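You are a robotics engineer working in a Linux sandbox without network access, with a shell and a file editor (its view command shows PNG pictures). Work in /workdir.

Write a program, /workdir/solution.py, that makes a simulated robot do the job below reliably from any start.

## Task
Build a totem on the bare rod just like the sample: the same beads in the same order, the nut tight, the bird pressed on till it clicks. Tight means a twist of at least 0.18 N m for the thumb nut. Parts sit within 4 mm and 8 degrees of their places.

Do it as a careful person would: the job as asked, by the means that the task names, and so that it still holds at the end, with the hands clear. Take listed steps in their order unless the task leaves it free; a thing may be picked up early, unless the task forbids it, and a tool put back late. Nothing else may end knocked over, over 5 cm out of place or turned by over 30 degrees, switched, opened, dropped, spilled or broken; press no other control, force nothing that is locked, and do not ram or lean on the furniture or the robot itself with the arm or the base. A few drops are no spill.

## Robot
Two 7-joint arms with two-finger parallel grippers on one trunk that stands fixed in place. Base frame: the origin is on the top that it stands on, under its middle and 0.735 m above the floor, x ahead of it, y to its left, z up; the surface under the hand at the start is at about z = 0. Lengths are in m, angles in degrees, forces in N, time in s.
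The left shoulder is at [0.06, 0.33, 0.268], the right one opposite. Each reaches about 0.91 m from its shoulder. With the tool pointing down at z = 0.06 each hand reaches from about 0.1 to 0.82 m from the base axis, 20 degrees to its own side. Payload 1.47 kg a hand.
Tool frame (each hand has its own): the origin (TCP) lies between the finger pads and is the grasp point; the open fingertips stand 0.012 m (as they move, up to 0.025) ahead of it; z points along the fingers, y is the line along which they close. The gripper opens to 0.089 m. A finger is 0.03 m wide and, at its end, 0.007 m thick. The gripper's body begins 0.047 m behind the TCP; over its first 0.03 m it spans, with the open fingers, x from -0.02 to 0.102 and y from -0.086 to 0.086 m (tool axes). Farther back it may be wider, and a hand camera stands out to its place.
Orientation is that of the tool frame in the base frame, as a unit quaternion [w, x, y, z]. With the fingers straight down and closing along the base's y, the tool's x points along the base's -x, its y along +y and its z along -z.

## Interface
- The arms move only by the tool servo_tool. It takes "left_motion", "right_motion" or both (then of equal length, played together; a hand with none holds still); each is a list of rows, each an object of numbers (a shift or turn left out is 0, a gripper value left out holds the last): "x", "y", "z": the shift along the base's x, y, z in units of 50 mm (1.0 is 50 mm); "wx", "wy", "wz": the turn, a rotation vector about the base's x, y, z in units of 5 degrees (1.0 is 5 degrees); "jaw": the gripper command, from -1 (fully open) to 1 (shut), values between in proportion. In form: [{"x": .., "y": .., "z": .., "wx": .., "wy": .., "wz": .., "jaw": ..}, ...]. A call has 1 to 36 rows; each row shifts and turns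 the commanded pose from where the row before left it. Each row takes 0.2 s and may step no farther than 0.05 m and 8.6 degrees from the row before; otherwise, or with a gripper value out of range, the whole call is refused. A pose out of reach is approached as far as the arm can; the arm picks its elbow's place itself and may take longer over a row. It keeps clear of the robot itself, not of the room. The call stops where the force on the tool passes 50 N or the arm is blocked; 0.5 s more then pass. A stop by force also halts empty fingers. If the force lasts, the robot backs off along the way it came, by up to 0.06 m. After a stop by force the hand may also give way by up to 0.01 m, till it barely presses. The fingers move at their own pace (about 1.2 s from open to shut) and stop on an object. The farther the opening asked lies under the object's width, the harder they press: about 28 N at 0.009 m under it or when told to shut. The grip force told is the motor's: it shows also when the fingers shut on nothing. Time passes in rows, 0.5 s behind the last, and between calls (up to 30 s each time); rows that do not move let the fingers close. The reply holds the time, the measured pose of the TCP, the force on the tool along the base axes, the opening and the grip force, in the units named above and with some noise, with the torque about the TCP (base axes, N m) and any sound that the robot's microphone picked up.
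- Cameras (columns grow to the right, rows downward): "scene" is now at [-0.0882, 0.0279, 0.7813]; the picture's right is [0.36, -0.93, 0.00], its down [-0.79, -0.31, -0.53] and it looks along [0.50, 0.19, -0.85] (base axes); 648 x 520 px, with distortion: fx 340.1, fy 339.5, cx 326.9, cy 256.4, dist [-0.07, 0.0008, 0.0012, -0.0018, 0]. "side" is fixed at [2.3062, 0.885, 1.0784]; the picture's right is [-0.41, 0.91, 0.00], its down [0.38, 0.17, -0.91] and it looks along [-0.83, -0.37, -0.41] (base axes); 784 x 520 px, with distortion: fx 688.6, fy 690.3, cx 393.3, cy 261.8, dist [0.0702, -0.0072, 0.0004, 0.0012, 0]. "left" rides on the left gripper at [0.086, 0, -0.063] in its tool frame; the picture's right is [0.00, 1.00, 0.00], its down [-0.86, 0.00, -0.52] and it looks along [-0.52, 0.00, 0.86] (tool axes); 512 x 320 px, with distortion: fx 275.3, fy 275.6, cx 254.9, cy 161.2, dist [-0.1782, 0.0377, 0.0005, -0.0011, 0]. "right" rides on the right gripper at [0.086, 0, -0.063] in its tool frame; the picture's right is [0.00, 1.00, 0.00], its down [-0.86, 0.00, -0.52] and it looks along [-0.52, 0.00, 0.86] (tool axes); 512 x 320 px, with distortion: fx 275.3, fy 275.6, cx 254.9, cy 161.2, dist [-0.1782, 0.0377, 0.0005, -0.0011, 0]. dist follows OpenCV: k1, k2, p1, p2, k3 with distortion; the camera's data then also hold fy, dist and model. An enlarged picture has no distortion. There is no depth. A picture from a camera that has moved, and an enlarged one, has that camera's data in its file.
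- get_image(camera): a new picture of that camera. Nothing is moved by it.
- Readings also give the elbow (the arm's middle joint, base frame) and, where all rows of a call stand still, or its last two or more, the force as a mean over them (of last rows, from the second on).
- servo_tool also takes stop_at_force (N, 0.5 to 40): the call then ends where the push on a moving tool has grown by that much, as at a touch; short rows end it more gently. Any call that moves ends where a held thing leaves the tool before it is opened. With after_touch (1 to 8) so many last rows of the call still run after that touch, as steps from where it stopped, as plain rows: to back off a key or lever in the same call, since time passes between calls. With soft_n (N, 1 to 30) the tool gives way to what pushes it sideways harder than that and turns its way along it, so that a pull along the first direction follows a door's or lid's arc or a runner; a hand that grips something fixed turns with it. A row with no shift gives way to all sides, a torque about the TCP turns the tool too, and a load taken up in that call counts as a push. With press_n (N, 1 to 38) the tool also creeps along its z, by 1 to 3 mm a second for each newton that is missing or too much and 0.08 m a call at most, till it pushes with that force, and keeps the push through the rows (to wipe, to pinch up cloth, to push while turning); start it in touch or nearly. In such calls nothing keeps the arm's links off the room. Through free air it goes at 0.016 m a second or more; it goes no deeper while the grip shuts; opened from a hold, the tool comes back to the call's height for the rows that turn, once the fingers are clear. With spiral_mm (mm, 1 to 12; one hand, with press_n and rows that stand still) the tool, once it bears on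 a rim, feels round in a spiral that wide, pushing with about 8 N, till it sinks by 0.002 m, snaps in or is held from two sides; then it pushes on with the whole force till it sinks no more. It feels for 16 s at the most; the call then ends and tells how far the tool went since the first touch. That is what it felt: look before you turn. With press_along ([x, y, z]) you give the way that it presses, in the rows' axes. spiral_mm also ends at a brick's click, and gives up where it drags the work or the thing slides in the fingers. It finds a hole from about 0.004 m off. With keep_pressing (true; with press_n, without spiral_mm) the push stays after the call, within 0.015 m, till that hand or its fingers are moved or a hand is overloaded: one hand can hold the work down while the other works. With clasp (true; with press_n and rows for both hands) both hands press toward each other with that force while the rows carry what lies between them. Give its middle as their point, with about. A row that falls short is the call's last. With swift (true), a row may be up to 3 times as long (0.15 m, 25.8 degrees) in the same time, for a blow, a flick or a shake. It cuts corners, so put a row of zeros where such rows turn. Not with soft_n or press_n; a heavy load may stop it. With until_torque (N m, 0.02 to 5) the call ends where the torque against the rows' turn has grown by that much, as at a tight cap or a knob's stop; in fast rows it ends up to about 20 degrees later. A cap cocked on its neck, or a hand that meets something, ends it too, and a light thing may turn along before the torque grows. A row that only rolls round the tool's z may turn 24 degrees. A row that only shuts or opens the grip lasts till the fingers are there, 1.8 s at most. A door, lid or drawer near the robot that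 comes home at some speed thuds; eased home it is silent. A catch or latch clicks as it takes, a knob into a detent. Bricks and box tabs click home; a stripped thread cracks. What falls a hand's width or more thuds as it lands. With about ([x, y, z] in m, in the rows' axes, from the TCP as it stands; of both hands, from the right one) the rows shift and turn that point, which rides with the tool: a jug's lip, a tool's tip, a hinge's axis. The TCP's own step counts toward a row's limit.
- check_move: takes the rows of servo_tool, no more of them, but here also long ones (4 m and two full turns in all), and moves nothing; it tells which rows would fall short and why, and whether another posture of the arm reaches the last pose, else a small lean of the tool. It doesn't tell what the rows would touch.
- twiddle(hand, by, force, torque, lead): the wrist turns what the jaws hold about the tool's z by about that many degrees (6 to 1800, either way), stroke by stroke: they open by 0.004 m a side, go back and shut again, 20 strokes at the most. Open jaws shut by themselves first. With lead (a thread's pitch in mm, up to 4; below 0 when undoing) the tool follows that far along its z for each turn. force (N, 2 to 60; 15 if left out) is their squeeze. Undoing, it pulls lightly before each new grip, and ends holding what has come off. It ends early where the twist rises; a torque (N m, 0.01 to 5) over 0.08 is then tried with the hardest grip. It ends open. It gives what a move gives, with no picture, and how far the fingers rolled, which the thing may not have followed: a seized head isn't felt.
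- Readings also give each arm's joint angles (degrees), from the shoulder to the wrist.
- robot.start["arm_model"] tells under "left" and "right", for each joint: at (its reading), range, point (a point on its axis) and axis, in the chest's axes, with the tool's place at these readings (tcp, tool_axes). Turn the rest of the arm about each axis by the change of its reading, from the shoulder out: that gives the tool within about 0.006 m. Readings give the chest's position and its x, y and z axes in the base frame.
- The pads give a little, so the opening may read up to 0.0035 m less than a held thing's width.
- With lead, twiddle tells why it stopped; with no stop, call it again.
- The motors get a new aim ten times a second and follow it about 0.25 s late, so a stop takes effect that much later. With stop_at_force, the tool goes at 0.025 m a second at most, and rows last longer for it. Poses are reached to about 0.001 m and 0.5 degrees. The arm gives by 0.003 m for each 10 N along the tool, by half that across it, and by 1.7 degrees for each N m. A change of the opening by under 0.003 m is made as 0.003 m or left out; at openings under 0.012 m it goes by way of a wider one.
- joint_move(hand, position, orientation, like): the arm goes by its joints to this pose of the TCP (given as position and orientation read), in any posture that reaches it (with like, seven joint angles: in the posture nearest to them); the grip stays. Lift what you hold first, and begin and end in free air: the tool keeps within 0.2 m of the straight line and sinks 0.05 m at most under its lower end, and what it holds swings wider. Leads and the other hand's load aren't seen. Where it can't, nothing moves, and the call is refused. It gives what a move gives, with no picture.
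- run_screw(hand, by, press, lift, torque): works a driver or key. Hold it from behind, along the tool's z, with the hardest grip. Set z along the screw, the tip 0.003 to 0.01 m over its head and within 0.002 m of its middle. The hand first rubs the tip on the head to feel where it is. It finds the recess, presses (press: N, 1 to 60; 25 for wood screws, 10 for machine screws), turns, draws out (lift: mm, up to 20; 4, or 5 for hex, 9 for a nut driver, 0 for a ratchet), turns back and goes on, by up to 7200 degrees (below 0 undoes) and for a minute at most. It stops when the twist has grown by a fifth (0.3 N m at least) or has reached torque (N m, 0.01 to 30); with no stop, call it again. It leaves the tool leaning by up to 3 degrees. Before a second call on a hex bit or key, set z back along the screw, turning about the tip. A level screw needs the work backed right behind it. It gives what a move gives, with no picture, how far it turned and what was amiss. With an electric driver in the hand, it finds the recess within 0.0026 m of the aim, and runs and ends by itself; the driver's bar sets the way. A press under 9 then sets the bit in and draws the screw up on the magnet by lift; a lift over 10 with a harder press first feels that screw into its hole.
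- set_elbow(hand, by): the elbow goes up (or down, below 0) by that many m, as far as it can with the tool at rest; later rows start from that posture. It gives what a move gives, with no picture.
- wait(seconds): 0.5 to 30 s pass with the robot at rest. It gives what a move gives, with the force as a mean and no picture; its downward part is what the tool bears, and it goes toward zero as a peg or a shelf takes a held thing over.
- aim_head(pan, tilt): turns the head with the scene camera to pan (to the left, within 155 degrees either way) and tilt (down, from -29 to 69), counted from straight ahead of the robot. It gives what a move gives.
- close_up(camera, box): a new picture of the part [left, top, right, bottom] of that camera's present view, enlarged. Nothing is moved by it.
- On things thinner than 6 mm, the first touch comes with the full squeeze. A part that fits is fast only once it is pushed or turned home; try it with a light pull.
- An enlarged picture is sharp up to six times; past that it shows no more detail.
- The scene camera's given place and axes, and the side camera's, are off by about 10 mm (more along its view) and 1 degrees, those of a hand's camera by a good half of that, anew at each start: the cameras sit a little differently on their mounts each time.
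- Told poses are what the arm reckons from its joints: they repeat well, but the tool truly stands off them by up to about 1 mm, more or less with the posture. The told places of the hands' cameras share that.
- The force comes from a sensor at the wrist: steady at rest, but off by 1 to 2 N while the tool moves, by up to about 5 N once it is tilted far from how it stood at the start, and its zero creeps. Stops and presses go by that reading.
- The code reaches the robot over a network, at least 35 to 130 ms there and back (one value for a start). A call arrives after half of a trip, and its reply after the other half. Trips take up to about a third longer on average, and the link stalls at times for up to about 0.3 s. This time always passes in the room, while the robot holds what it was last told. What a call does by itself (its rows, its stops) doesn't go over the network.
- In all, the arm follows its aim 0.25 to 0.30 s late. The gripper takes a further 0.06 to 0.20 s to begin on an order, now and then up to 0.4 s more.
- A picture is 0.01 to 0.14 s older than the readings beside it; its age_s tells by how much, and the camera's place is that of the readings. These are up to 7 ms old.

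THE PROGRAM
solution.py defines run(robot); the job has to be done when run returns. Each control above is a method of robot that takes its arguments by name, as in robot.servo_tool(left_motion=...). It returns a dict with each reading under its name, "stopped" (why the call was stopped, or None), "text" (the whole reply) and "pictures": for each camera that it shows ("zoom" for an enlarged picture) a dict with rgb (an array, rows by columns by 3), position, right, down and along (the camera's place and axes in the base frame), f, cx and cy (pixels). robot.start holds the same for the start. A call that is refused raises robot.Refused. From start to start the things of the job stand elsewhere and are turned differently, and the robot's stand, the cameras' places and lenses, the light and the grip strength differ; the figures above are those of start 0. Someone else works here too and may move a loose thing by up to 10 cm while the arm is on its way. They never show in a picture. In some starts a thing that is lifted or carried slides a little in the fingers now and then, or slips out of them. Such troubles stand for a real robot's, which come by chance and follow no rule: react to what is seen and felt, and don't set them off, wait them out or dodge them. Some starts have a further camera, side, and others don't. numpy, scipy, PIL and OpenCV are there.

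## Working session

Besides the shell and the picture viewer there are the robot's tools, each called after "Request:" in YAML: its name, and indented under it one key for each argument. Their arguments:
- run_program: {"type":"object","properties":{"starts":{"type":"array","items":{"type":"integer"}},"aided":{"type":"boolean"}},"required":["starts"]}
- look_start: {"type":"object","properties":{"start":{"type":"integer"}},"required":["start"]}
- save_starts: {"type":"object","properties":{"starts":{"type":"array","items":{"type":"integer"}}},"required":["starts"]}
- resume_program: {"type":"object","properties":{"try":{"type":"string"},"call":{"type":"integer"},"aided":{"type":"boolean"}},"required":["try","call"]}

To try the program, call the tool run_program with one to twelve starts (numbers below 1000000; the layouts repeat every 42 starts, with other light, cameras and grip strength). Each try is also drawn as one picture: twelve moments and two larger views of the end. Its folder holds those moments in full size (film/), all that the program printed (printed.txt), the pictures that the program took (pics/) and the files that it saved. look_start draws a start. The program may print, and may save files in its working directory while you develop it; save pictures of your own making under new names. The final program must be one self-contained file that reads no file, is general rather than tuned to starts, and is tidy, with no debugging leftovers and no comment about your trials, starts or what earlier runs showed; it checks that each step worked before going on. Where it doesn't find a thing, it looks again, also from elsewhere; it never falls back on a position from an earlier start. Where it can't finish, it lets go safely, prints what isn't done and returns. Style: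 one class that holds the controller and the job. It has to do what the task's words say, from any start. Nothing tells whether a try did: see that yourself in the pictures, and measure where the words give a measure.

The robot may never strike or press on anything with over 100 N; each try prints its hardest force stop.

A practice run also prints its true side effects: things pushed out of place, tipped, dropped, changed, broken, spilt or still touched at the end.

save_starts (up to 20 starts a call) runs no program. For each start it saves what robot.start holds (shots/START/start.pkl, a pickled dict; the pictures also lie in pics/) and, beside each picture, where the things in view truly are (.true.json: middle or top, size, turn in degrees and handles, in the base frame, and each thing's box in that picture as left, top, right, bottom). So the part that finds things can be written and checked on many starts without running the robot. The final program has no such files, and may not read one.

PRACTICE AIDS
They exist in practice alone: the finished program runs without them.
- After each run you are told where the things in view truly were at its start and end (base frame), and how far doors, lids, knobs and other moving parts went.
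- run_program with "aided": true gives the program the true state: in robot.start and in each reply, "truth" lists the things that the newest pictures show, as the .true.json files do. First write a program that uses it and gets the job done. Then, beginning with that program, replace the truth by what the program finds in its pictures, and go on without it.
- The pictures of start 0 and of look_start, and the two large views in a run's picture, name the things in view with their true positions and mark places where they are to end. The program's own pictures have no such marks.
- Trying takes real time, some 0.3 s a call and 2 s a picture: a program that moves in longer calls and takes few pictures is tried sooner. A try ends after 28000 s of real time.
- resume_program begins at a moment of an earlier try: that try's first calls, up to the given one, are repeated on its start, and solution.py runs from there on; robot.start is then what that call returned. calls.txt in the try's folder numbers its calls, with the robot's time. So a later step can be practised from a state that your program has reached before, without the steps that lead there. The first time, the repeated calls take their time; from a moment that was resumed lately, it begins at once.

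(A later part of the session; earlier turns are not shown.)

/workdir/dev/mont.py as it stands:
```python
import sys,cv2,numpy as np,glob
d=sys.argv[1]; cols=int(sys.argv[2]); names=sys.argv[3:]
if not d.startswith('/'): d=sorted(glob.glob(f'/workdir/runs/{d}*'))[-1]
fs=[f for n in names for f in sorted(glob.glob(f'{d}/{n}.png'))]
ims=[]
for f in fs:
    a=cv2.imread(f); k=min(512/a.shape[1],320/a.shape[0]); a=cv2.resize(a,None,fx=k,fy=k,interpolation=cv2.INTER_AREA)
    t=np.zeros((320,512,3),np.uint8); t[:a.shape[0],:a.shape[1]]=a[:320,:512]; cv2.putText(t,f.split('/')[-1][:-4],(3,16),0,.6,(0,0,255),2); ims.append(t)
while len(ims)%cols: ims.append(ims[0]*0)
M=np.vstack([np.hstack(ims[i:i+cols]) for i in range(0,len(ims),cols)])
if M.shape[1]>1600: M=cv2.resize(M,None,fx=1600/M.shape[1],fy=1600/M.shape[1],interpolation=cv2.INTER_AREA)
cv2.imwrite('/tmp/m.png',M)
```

Request:
run_program:
  starts: [0,3,5,9,14,19,26,31]
  aided: true

```text
start 0: the program ran to its end; ended at 211 s after 171 calls; force stops 0; side effects: totem white drum was dropped, not set down; totem red melon was dropped, not set down; totem green bell was dropped, not set down; picture: runs/023_start0/film.png
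truly, at the start (base frame, m): totem stand middle [0.339, 0.158, 0.144], turned -91.0 degrees; ball bead middle [0.47, 0.013, 0.02], turned 29.0 degrees; saucer bead middle [0.477, 0.2, 0.009], turned 7.0 degrees; melon bead middle [0.387, 0.281, 0.018], turned 13.0 degrees; drum bead middle [0.248, -0.004, 0.015], turned -17.0 degrees; diamond bead middle [0.472, 0.111, 0.015], turned -104.0 degrees; bell bead middle [0.552, 0.381, 0.017], turned 34.0 degrees; berry bead middle [0.381, 0.002, 0.014], turned -138.0 degrees; thumb nut middle [0.226, 0.185, 0.007], turned -20.0 degrees; bird finial middle [0.576, 0.155, 0.012], turned 113.0 degrees; barrel bead middle [0.47, -0.06, 0.023], turned 90.0 degrees; cone bead middle [0.56, 0.04, 0.016], turned 90.0 degrees; sample totem middle [0.105, 0.196, 0.163], turned 91.0 degrees
truly, at the end (base frame, m): totem stand middle [0.339, 0.158, 0.144], turned -91.0 degrees; ball bead middle [0.425, -0.027, 0.02], turned 29.0 degrees; saucer bead middle [0.34, 0.158, 0.054], turned -36.0 degrees; melon bead middle [0.338, 0.157, 0.081], turned -19.0 degrees; drum bead middle [0.338, 0.158, 0.114], turned -18.0 degrees; diamond bead middle [0.472, 0.111, 0.015], turned -104.0 degrees; bell bead middle [0.338, 0.159, 0.146], turned -40.0 degrees; berry bead middle [0.339, 0.158, 0.177], turned 175.0 degrees; thumb nut middle [0.226, 0.185, 0.007], turned -20.0 degrees; bird finial middle [0.576, 0.155, 0.012], turned 113.0 degrees; sample totem middle [0.122, 0.195, 0.163], turned 84.0 degrees; barrel bead middle [0.47, -0.06, 0.023], turned 90.0 degrees; cone bead middle [0.56, 0.04, 0.016], turned 90.0 degrees
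 [0.2093, 0.517, 0.4222] F [0.0, -0.3, 0.1] T [0.06, -0.01, 0.0] o 0.0888 0.1 ['the left upper arm leant on something, up to 16 N']
5 joint l 8.5 [0.185, 0.5463, 0.4205] F [-0.2, 0.2, 0.0] T [-0.02, -0.03, 0.0] o 0.0888 0.0 ['the left upper arm leant on something, up to 13 N']
no view R 0
6 joint r 11.2 [0.4984, -0.2525, 0.4598] F [-0.3, -0.1, 0.1] T [0.02, -0.04, -0.02] o 0.0888 0.0 ['the left upper arm leant on something, up to 7 N']
7 joint r 14.0 [0.4305, -0.179, 0.4978] F [-0.2, -0.1, 0.2] T [0.01, -0.02, -0.01] o 0.0888 0.0 ['the left upper arm leant on something, up to 7 N']
8 joint r 16.7 [0.3504, -0.1113, 0.519] F [-0.1, -0.4, 0.2] T [0.05, -0.02, -0.04] o 0.0888 0.0 ['the left upper arm leant on something, up to 7 N']
10 joint r 19.5 [0.2722, -0.0567, 0.5263] F [-0.1, -0.1, 0.5] T [0.0, -0.01, -0.01] o 0.0888 0.0 ['the left upper arm leant on something, up to 7 N']
11 joint r 22.1 [0.1853, -0.0211, 0.5266] F [0.0, 0.1, 0.3] T [-0.01, 0.0, -0.02] o 0.0888 0.0 ['the left upper arm leant on something, up to 7 N']
12 joint r 24.6 [0.0948, -0.0054, 0.5182] F [-0.1, 0.1, 0.4] T [-0.01, 0.0, -0.01] o 0.0888 0.1 ['the left upper arm leant on something, up to 6 N']
14 joint r 26.3 [0.2402, -0.0757, 0.4992] F [-0.2, 0.0, 0.4] T [-0.01, -0.01, -0.01] o 0.0888 0.1 ['the left upper arm leant on something, up to 6 N']
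15 joint r 27.7 [0.327, -0.2017, 0.4803] F [-0.3, 0.0, 0.5] T [-0.01, -0.03, -0.01] o 0.0888 0.1 ['the left upper arm leant on something, up to 6 N']
16 joint r 29.0 [0.3402, -0.3455, 0.4598] F [-0.5, 0.1, 0.2] T [-0.02, -0.07, 0.0] o 0.0888 0.1 ['the left upper arm leant on something, up to 6 N']
17 joint r 30.5 [0.286, -0.4694, 0.4403] F [-0.2, -0.1, 0.0] T [0.01, -0.01, 0.0] o 0.0888 0.1 ['the left upper arm leant on something, up to 7 N']
18 joint r 31.9 [0.1847, -0.5467, 0.4198] F [-0.4, -0.1, -0.2] T [0.03, -0.01, -0.02] o 0.0888 0.0 ['the left upper arm leant on something, up to 7 N']
no view L 0
19 joint l 43.2 [0.2762, 0.5067, 0.4068] F [0.0, -0.3, -0.2] T [0.03, -0.01, -0.01] o 0.0888 0.0 ['the left upper arm leant on something, up to 9 N']
20 joint l 44.5 [0.355, 0.4483, 0.3664] F [0.2, 0.2, 0.2] T [-0.04, -0.01, 0.02] o 0.0888 0.1 ['the left upper arm leant on something, up to 11 N']
21 joint l 45.9 [0.4043, 0.3672, 0.3296] F [0.3, 0.2, -0.4] T [-0.01, 0.06, 0.03] o 0.0888 0.1 ['the left upper arm leant on something, up to 12 N']
SLID ball [  86.114  -184.8745 -323.0081] [0.425, -0.027, 0.02] 0 0.0
cannot pick diamond
cannot pick nut

start 3: the program ran to its end; ended at 226 s after 205 calls; force stops 0; side effects: totem nut is still touched; totem white drum was dropped, not set down; totem red melon was dropped, not set down; totem teal ball was dropped, not set down; picture: runs/023_start3/film.png
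truly, at the start (base frame, m): totem stand middle [0.499, 0.217, 0.144], turned -162.0 degrees; ball bead middle [0.414, -0.083, 0.02], turned 111.0 degrees; saucer bead middle [0.437, 0.051, 0.009], turned 170.0 degrees; melon bead middle [0.559, 0.071, 0.018], turned -85.0 degrees; drum bead middle [0.334, 0.071, 0.015], turned 87.0 degrees; diamond bead middle [0.242, -0.004, 0.015], turned 57.0 degrees; bell bead middle [0.7, 0.195, 0.017], turned -143.0 degrees; berry bead middle [0.602, 0.286, 0.014], turned 48.0 degrees; thumb nut middle [0.319, 0.224, 0.007], turned 173.0 degrees; bird finial middle [0.547, -0.064, 0.012], turned -109.0 degrees; sample totem middle [0.344, 0.451, 0.163], turned 58.0 degrees; cone bead middle [0.495, -0.014, 0.016], turned 45.0 degrees; barrel bead middle [0.361, -0.021, 0.023], turned 45.0 degrees
truly, at the end (base frame, m): totem stand middle [0.499, 0.217, 0.144], turned -162.0 degrees; ball bead middle [0.499, 0.217, 0.065], turned 152.0 degrees; saucer bead middle [0.5, 0.218, 0.094], turned -163.0 degrees; melon bead middle [0.5, 0.218, 0.121], turned -81.0 degrees; drum bead middle [0.5, 0.217, 0.154], turned 116.0 degrees; diamond bead middle [0.499, 0.216, 0.184], turned 101.0 degrees; bell bead middle [0.499, 0.218, 0.216], turned -143.0 degrees; berry bead middle [0.499, 0.217, 0.247], turned 64.0 degrees; thumb nut middle [0.5, 0.217, 0.319], turned -158.0 degrees; bird finial middle [0.547, -0.064, 0.012], turned -109.0 degrees; sample totem middle [0.339, 0.451, 0.163], turned 56.0 degrees; cone bead middle [0.495, -0.014, 0.016], turned 45.0 degrees; barrel bead middle [0.361, -0.021, 0.023], turned 45.0 degrees
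no view R 0
   TRUE nut [0.5, 0.217, 0.319] -158.0 0 [0.312, 0.326]

start 5: the program crashed; ended at 69 s after 52 calls; force stops 0; side effects: none; picture: runs/023_start5/film.png
truly, at the start (base frame, m): totem stand middle [0.462, 0.167, 0.144], turned 48.0 degrees; ball bead middle [0.664, 0.057, 0.02], turned -71.0 degrees; saucer bead middle [0.308, 0.221, 0.009], turned 130.0 degrees; melon bead middle [0.563, 0.06, 0.018], turned -45.0 degrees; drum bead middle [0.388, -0.089, 0.015], turned -112.0 degrees; diamond bead middle [0.209, 0.042, 0.015], turned 52.0 degrees; bell bead middle [0.629, 0.205, 0.017], turned -11.0 degrees; berry bead middle [0.427, 0.317, 0.014], turned 78.0 degrees; thumb nut middle [0.387, -0.196, 0.007], turned -30.0 degrees; bird finial middle [0.766, 0.176, 0.012], turned -79.0 degrees; sample totem middle [0.37, 0.445, 0.163], turned 33.0 degrees; barrel bead middle [0.361, -0.021, 0.023], turned 45.0 degrees; cone bead middle [0.495, -0.014, 0.016], turned 45.0 degrees
truly, at the end (base frame, m): totem stand middle [0.462, 0.167, 0.144], turned 48.0 degrees; ball bead middle [0.608, 0.01, 0.024], turned -33.0 degrees; saucer bead middle [0.308, 0.221, 0.009], turned 130.0 degrees; melon bead middle [0.563, 0.06, 0.018], turned -45.0 degrees; drum bead middle [0.388, -0.089, 0.015], turned -112.0 degrees; diamond bead middle [0.209, 0.042, 0.015], turned 52.0 degrees; bell bead middle [0.629, 0.205, 0.017], turned -11.0 degrees; berry bead middle [0.427, 0.317, 0.014], turned 78.0 degrees; thumb nut middle [0.387, -0.196, 0.007], turned -30.0 degrees; bird finial middle [0.766, 0.176, 0.012], turned -79.0 degrees; cone bead middle [0.495, -0.014, 0.016], turned 45.0 degrees; barrel bead middle [0.361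, -0.021, 0.023], turned 45.0 degrees
no view R 0
52 joint l 68.6 [0.6631, 0.057, 0.1064] F [0.1, -0.2, 0.1] T [0.02, 0.01, 0.0] o 0.0 3.2 ['stopped (left hand): the held thing left the tool; the commanded pose is now the measured one']
Traceback (most recent call last):
  File "solution.py", line 500, in run
    H=s.held[h].kind.height; s.over(h,.288+.035+H/2); s.shot(h,n+'_over'); t=s.truth[n]
                             ~~~~~~^^^^^^^^^^^^^^^^^
  File "solution.py", line 451, in over
    i=s.go(h,p,R,np.zeros(len(R)),back=np.array([0,0,down]),spare=('stand',))
  File "solution.py", line 437, in go
    def go(s,h,p,R,cost,**kw): return s.reach([h],p,R,cost,**kw)[1]
                                      ~~~~~~~~~~~~~~~~~~~~~~~~~~^^^
TypeError: 'NoneType' object is not subscriptable

start 9: the program ran to its end; ended at 250 s after 205 calls; force stops 0; side effects: totem nut is still touched; picture: runs/023_start9/film.png
truly, at the start (base frame, m): totem stand middle [0.485, 0.151, 0.144], turned 39.0 degrees; ball bead middle [0.203, 0.038, 0.02], turned -126.0 degrees; saucer bead middle [0.53, 0.307, 0.009], turned 73.0 degrees; melon bead middle [0.628, 0.058, 0.018], turned -108.0 degrees; drum bead middle [0.344, 0.257, 0.015], turned -52.0 degrees; diamond bead middle [0.363, 0.072, 0.015], turned 36.0 degrees; bell bead middle [0.727, 0.15, 0.017], turned -37.0 degrees; berry bead middle [0.326, 0.174, 0.014], turned -28.0 degrees; thumb nut middle [0.633, 0.193, 0.007], turned -59.0 degrees; bird finial middle [0.629, 0.287, 0.012], turned 54.0 degrees; sample totem middle [0.317, 0.439, 0.163], turned 23.0 degrees; barrel bead middle [0.361, -0.021, 0.023], turned 45.0 degrees; cone bead middle [0.495, -0.014, 0.016], turned 45.0 degrees
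truly, at the end (base frame, m): totem stand middle [0.485, 0.151, 0.144], turned 39.0 degrees; ball bead middle [0.484, 0.151, 0.065], turned -91.0 degrees; saucer bead middle [0.484, 0.151, 0.094], turned 60.0 degrees; melon bead middle [0.484, 0.15, 0.121], turned -82.0 degrees; drum bead middle [0.485, 0.15, 0.154], turned -63.0 degrees; diamond bead middle [0.485, 0.152, 0.184], turned 58.0 degrees; bell bead middle [0.716, 0.149, 0.017], turned -36.0 degrees; berry bead middle [0.486, 0.151, 0.213], turned -27.0 degrees; thumb nut middle [0.486, 0.151, 0.32], turned -38.0 degrees; bird finial middle [0.629, 0.287, 0.012], turned 54.0 degrees; cone bead middle [0.495, -0.014, 0.016], turned 45.0 degrees; barrel bead middle [0.361, -0.021, 0.023], turned 45.0 degrees; sample totem middle [0.317, 0.455, 0.163], turned 31.0 degrees
no view R 0
SLID bell [ 231.1153   -2.7842 -322.5995] [0.716, 0.149, 0.017] 0 0.0
   TRUE nut [0.486, 0.151, 0.32] -38.0 0 [0.313, 0.327]

start 14: the program crashed; ended at 95 s after 72 calls; force stops 0; side effects: none; picture: runs/023_start14/film.png
truly, at the start (base frame, m): totem stand middle [0.427, 0.195, 0.144], turned 11.0 degrees; ball bead middle [0.413, 0.317, 0.02], turned -17.0 degrees; saucer bead middle [0.44, 0.489, 0.009], turned 64.0 degrees; melon bead middle [0.566, 0.235, 0.018], turned 14.0 degrees; drum bead middle [0.464, -0.029, 0.015], turned 172.0 degrees; diamond bead middle [0.235, 0.183, 0.015], turned -166.0 degrees; bell bead middle [0.616, 0.416, 0.017], turned 36.0 degrees; berry bead middle [0.344, 0.4, 0.014], turned -156.0 degrees; thumb nut middle [0.42, 0.389, 0.007], turned -52.0 degrees; bird finial middle [0.504, 0.385, 0.012], turned 1.0 degrees; barrel bead middle [0.47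, 0.04, 0.023], turned 90.0 degrees; sample totem middle [0.207, 0.437, 0.163], turned 101.0 degrees; cone bead middle [0.56, 0.14, 0.016], turned 90.0 degrees
truly, at the end (base frame, m): totem stand middle [0.427, 0.195, 0.144], turned 11.0 degrees; ball bead middle [0.427, 0.195, 0.065], turned -38.0 degrees; saucer bead middle [0.53, 0.278, 0.015], turned -69.0 degrees; melon bead middle [0.577, 0.229, 0.018], turned 7.0 degrees; drum bead middle [0.464, -0.029, 0.015], turned 172.0 degrees; diamond bead middle [0.235, 0.183, 0.015], turned -166.0 degrees; bell bead middle [0.616, 0.416, 0.017], turned 36.0 degrees; berry bead middle [0.344, 0.4, 0.014], turned -156.0 degrees; thumb nut middle [0.42, 0.389, 0.007], turned -52.0 degrees; bird finial middle [0.504, 0.385, 0.012], turned 1.0 degrees; cone bead middle [0.56, 0.14, 0.016], turned 90.0 degrees; sample totem middle [0.207, 0.437, 0.163], turned 101.0 degrees; barrel bead middle [0.47, 0.04, 0.023], turned 90.0 degrees
no view R 0
72 joint l 94.8 [0.4835, 0.3183, 0.2982] F [-0.2, -0.1, 0.2] T [0.0, -0.03, 0.0] o 0.0444 0.1 ['stopped (left hand): the held thing left the tool; the commanded pose is now the measured one']
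Traceback (most recent call last):
  File "solution.py", line 500, in run
    H=s.held[h].kind.height; s.over(h,.288+.035+H/2); s.shot(h,n+'_over'); t=s.truth[n]
                             ~~~~~~^^^^^^^^^^^^^^^^^
  File "solution.py", line 451, in over
    i=s.go(h,p,R,np.zeros(len(R)),back=np.array([0,0,down]),spare=('stand',))
  File "solution.py", line 437, in go
    def go(s,h,p,R,cost,**kw): return s.reach([h],p,R,cost,**kw)[1]
                                      ~~~~~~~~~~~~~~~~~~~~~~~~~~^^^
TypeError: 'NoneType' object is not subscriptable

start 19: the program ran to its end; ended at 236 s after 209 calls; force stops 0; side effects: totem nut is still touched; totem white drum was dropped, not set down; totem teal ball was dropped, not set down; totem red melon was dropped, not set down; picture: runs/023_start19/film.png
truly, at the start (base frame, m): totem stand middle [0.443, 0.192, 0.144], turned -128.0 degrees; ball bead middle [0.312, -0.128, 0.02], turned -156.0 degrees; saucer bead middle [0.673, 0.3, 0.009], turned -5.0 degrees; melon bead middle [0.526, 0.071, 0.018], turned -141.0 degrees; drum bead middle [0.168, 0.143, 0.015], turned 122.0 degrees; diamond bead middle [0.336, 0.12, 0.015], turned -123.0 degrees; bell bead middle [0.699, 0.151, 0.017], turned 4.0 degrees; berry bead middle [0.606, 0.19, 0.014], turned -43.0 degrees; thumb nut middle [0.389, -0.109, 0.007], turned -53.0 degrees; bird finial middle [0.618, 0.008, 0.012], turned -137.0 degrees; sample totem middle [0.322, 0.394, 0.163], turned 83.0 degrees; cone bead middle [0.495, -0.014, 0.016], turned 45.0 degrees; barrel bead middle [0.361, -0.021, 0.023], turned 45.0 degrees
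truly, at the end (base frame, m): totem stand middle [0.443, 0.192, 0.144], turned -128.0 degrees; ball bead middle [0.443, 0.193, 0.065], turned -91.0 degrees; saucer bead middle [0.444, 0.193, 0.094], turned -21.0 degrees; melon bead middle [0.444, 0.192, 0.121], turned -170.0 degrees; drum bead middle [0.443, 0.192, 0.154], turned 48.0 degrees; diamond bead middle [0.443, 0.193, 0.184], turned -108.0 degrees; bell bead middle [0.443, 0.192, 0.216], turned -25.0 degrees; berry bead middle [0.443, 0.192, 0.247], turned -25.0 degrees; thumb nut middle [0.443, 0.192, 0.32], turned -8.0 degrees; bird finial middle [0.618, 0.008, 0.012], turned -137.0 degrees; sample totem middle [0.322, 0.394, 0.163], turned 83.0 degrees; barrel bead middle [0.361, -0.021, 0.023], turned 45.0 degrees; cone bead middle [0.495, -0.014, 0.016], turned 45.0 degrees
no view R 0
SLID berry [0.3205 0.4593 0.1991] [0.443, 0.192, 0.337] 6 0.0348
   TRUE nut [0.443, 0.192, 0.32] -8.0 0 [0.313, 0.327]

start 26: the program ran to its end; ended at 245 s after 205 calls; force stops 0; side effects: totem nut is still touched; totem teal ball was dropped, not set down; totem white drum was dropped, not set down; totem blue diamond was dropped, not set down; picture: runs/023_start26/film.png
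truly, at the start (base frame, m): totem stand middle [0.423, 0.132, 0.144], turned 40.0 degrees; ball bead middle [0.586, 0.034, 0.02], turned -97.0 degrees; saucer bead middle [0.547, 0.248, 0.009], turned 40.0 degrees; melon bead middle [0.618, 0.166, 0.018], turned -162.0 degrees; drum bead middle [0.321, 0.265, 0.015], turned 65.0 degrees; diamond bead middle [0.246, 0.119, 0.015], turned -86.0 degrees; bell bead middle [0.575, 0.357, 0.017], turned 5.0 degrees; berry bead middle [0.475, 0.31, 0.014], turned 149.0 degrees; thumb nut middle [0.719, 0.213, 0.007], turned -68.0 degrees; bird finial middle [0.376, -0.115, 0.012], turned 43.0 degrees; sample totem middle [0.407, 0.425, 0.163], turned 58.0 degrees; cone bead middle [0.495, -0.014, 0.016], turned 45.0 degrees; barrel bead middle [0.361, -0.021, 0.023], turned 45.0 degrees
truly, at the end (base frame, m): totem stand middle [0.423, 0.132, 0.144], turned 40.0 degrees; ball bead middle [0.422, 0.132, 0.065], turned -62.0 degrees; saucer bead middle [0.423, 0.132, 0.094], turned 28.0 degrees; melon bead middle [0.551, 0.125, 0.018], turned 46.0 degrees; drum bead middle [0.424, 0.132, 0.118], turned 65.0 degrees; diamond bead middle [0.423, 0.133, 0.148], turned -70.0 degrees; bell bead middle [0.422, 0.132, 0.18], turned -74.0 degrees; berry bead middle [0.422, 0.132, 0.211], turned 88.0 degrees; thumb nut middle [0.423, 0.132, 0.32], turned -98.0 degrees; bird finial middle [0.376, -0.115, 0.012], turned 43.0 degrees; barrel bead middle [0.361, -0.021, 0.023], turned 45.0 degrees; cone bead middle [0.495, -0.014, 0.016], turned 45.0 degrees; sample totem middle [0.407, 0.425, 0.163], turned 58.0 degrees
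no view R 0
SLID melon [ 127.9116   -7.2366 -322.1901] [0.551, 0.125, 0.018] 180 0.0
SLID diamond [-0.9172 -0.421  -5.3011] [0.422, 0.131, 0.332] 4 0.0508
   TRUE nut [0.423, 0.132, 0.32] -98.0 0 [0.313, 0.327]

start 31: the program ran to its end; ended at 248 s after 209 calls; force stops 0; side effects: totem nut is still touched; totem teal ball was dropped, not set down; totem white drum was dropped, not set down; totem red melon was dropped, not set down; picture: runs/023_start31/film.png
truly, at the start (base frame, m): totem stand middle [0.468, 0.266, 0.144], turned 37.0 degrees; ball bead middle [0.426, -0.125, 0.02], turned -167.0 degrees; saucer bead middle [0.599, 0.397, 0.009], turned -150.0 degrees; melon bead middle [0.683, 0.186, 0.018], turned 176.0 degrees; drum bead middle [0.344, 0.08, 0.015], turned -34.0 degrees; diamond bead middle [0.295, 0.309, 0.015], turned 169.0 degrees; bell bead middle [0.81, 0.272, 0.017], turned -41.0 degrees; berry bead middle [0.683, 0.32, 0.014], turned -106.0 degrees; thumb nut middle [0.299, -0.03, 0.007], turned -83.0 degrees; bird finial middle [0.63, 0.045, 0.012], turned 116.0 degrees; sample totem middle [0.345, 0.452, 0.163], turned 53.0 degrees; barrel bead middle [0.396, 0.014, 0.023], turned 45.0 degrees; cone bead middle [0.53, 0.021, 0.016], turned 45.0 degrees
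truly, at the end (base frame, m): totem stand middle [0.468, 0.266, 0.144], turned 37.0 degrees; ball bead middle [0.466, 0.266, 0.065], turned -119.0 degrees; saucer bead middle [0.468, 0.267, 0.094], turned -161.0 degrees; melon bead middle [0.468, 0.267, 0.121], turned -156.0 degrees; drum bead middle [0.468, 0.267, 0.154], turned 5.0 degrees; diamond bead middle [0.468, 0.266, 0.184], turned 66.0 degrees; bell bead middle [0.468, 0.266, 0.216], turned 108.0 degrees; berry bead middle [0.467, 0.265, 0.247], turned -104.0 degrees; thumb nut middle [0.469, 0.267, 0.32], turned -53.0 degrees; bird finial middle [0.63, 0.045, 0.012], turned 116.0 degrees; sample totem middle [0.345, 0.452, 0.163], turned 53.0 degrees; barrel bead middle [0.396, 0.014, 0.023], turned 45.0 degrees; cone bead middle [0.53, 0.021, 0.016], turned 45.0 degrees
no view R 0
   TRUE nut [0.469, 0.267, 0.32] -53.0 1 [0.313, 0.328]
```

```bash
cd /workdir; mkdir -p /tmp/v; rm -f /tmp/v/*; i=0; for p in 0:ball 9:bell 26:melon 26:diamond; do s=${p%:*}; n=${p#*:}; for k in pre at grip; do i=$((i+1)); cp runs/023_start$s/${n}_$k.png /tmp/v/$(printf %02d $i)_${s}_${n}_$k.png; done; done; python3 dev/mont.py /tmp/v 3 '*'
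```

```text
(no output)
```

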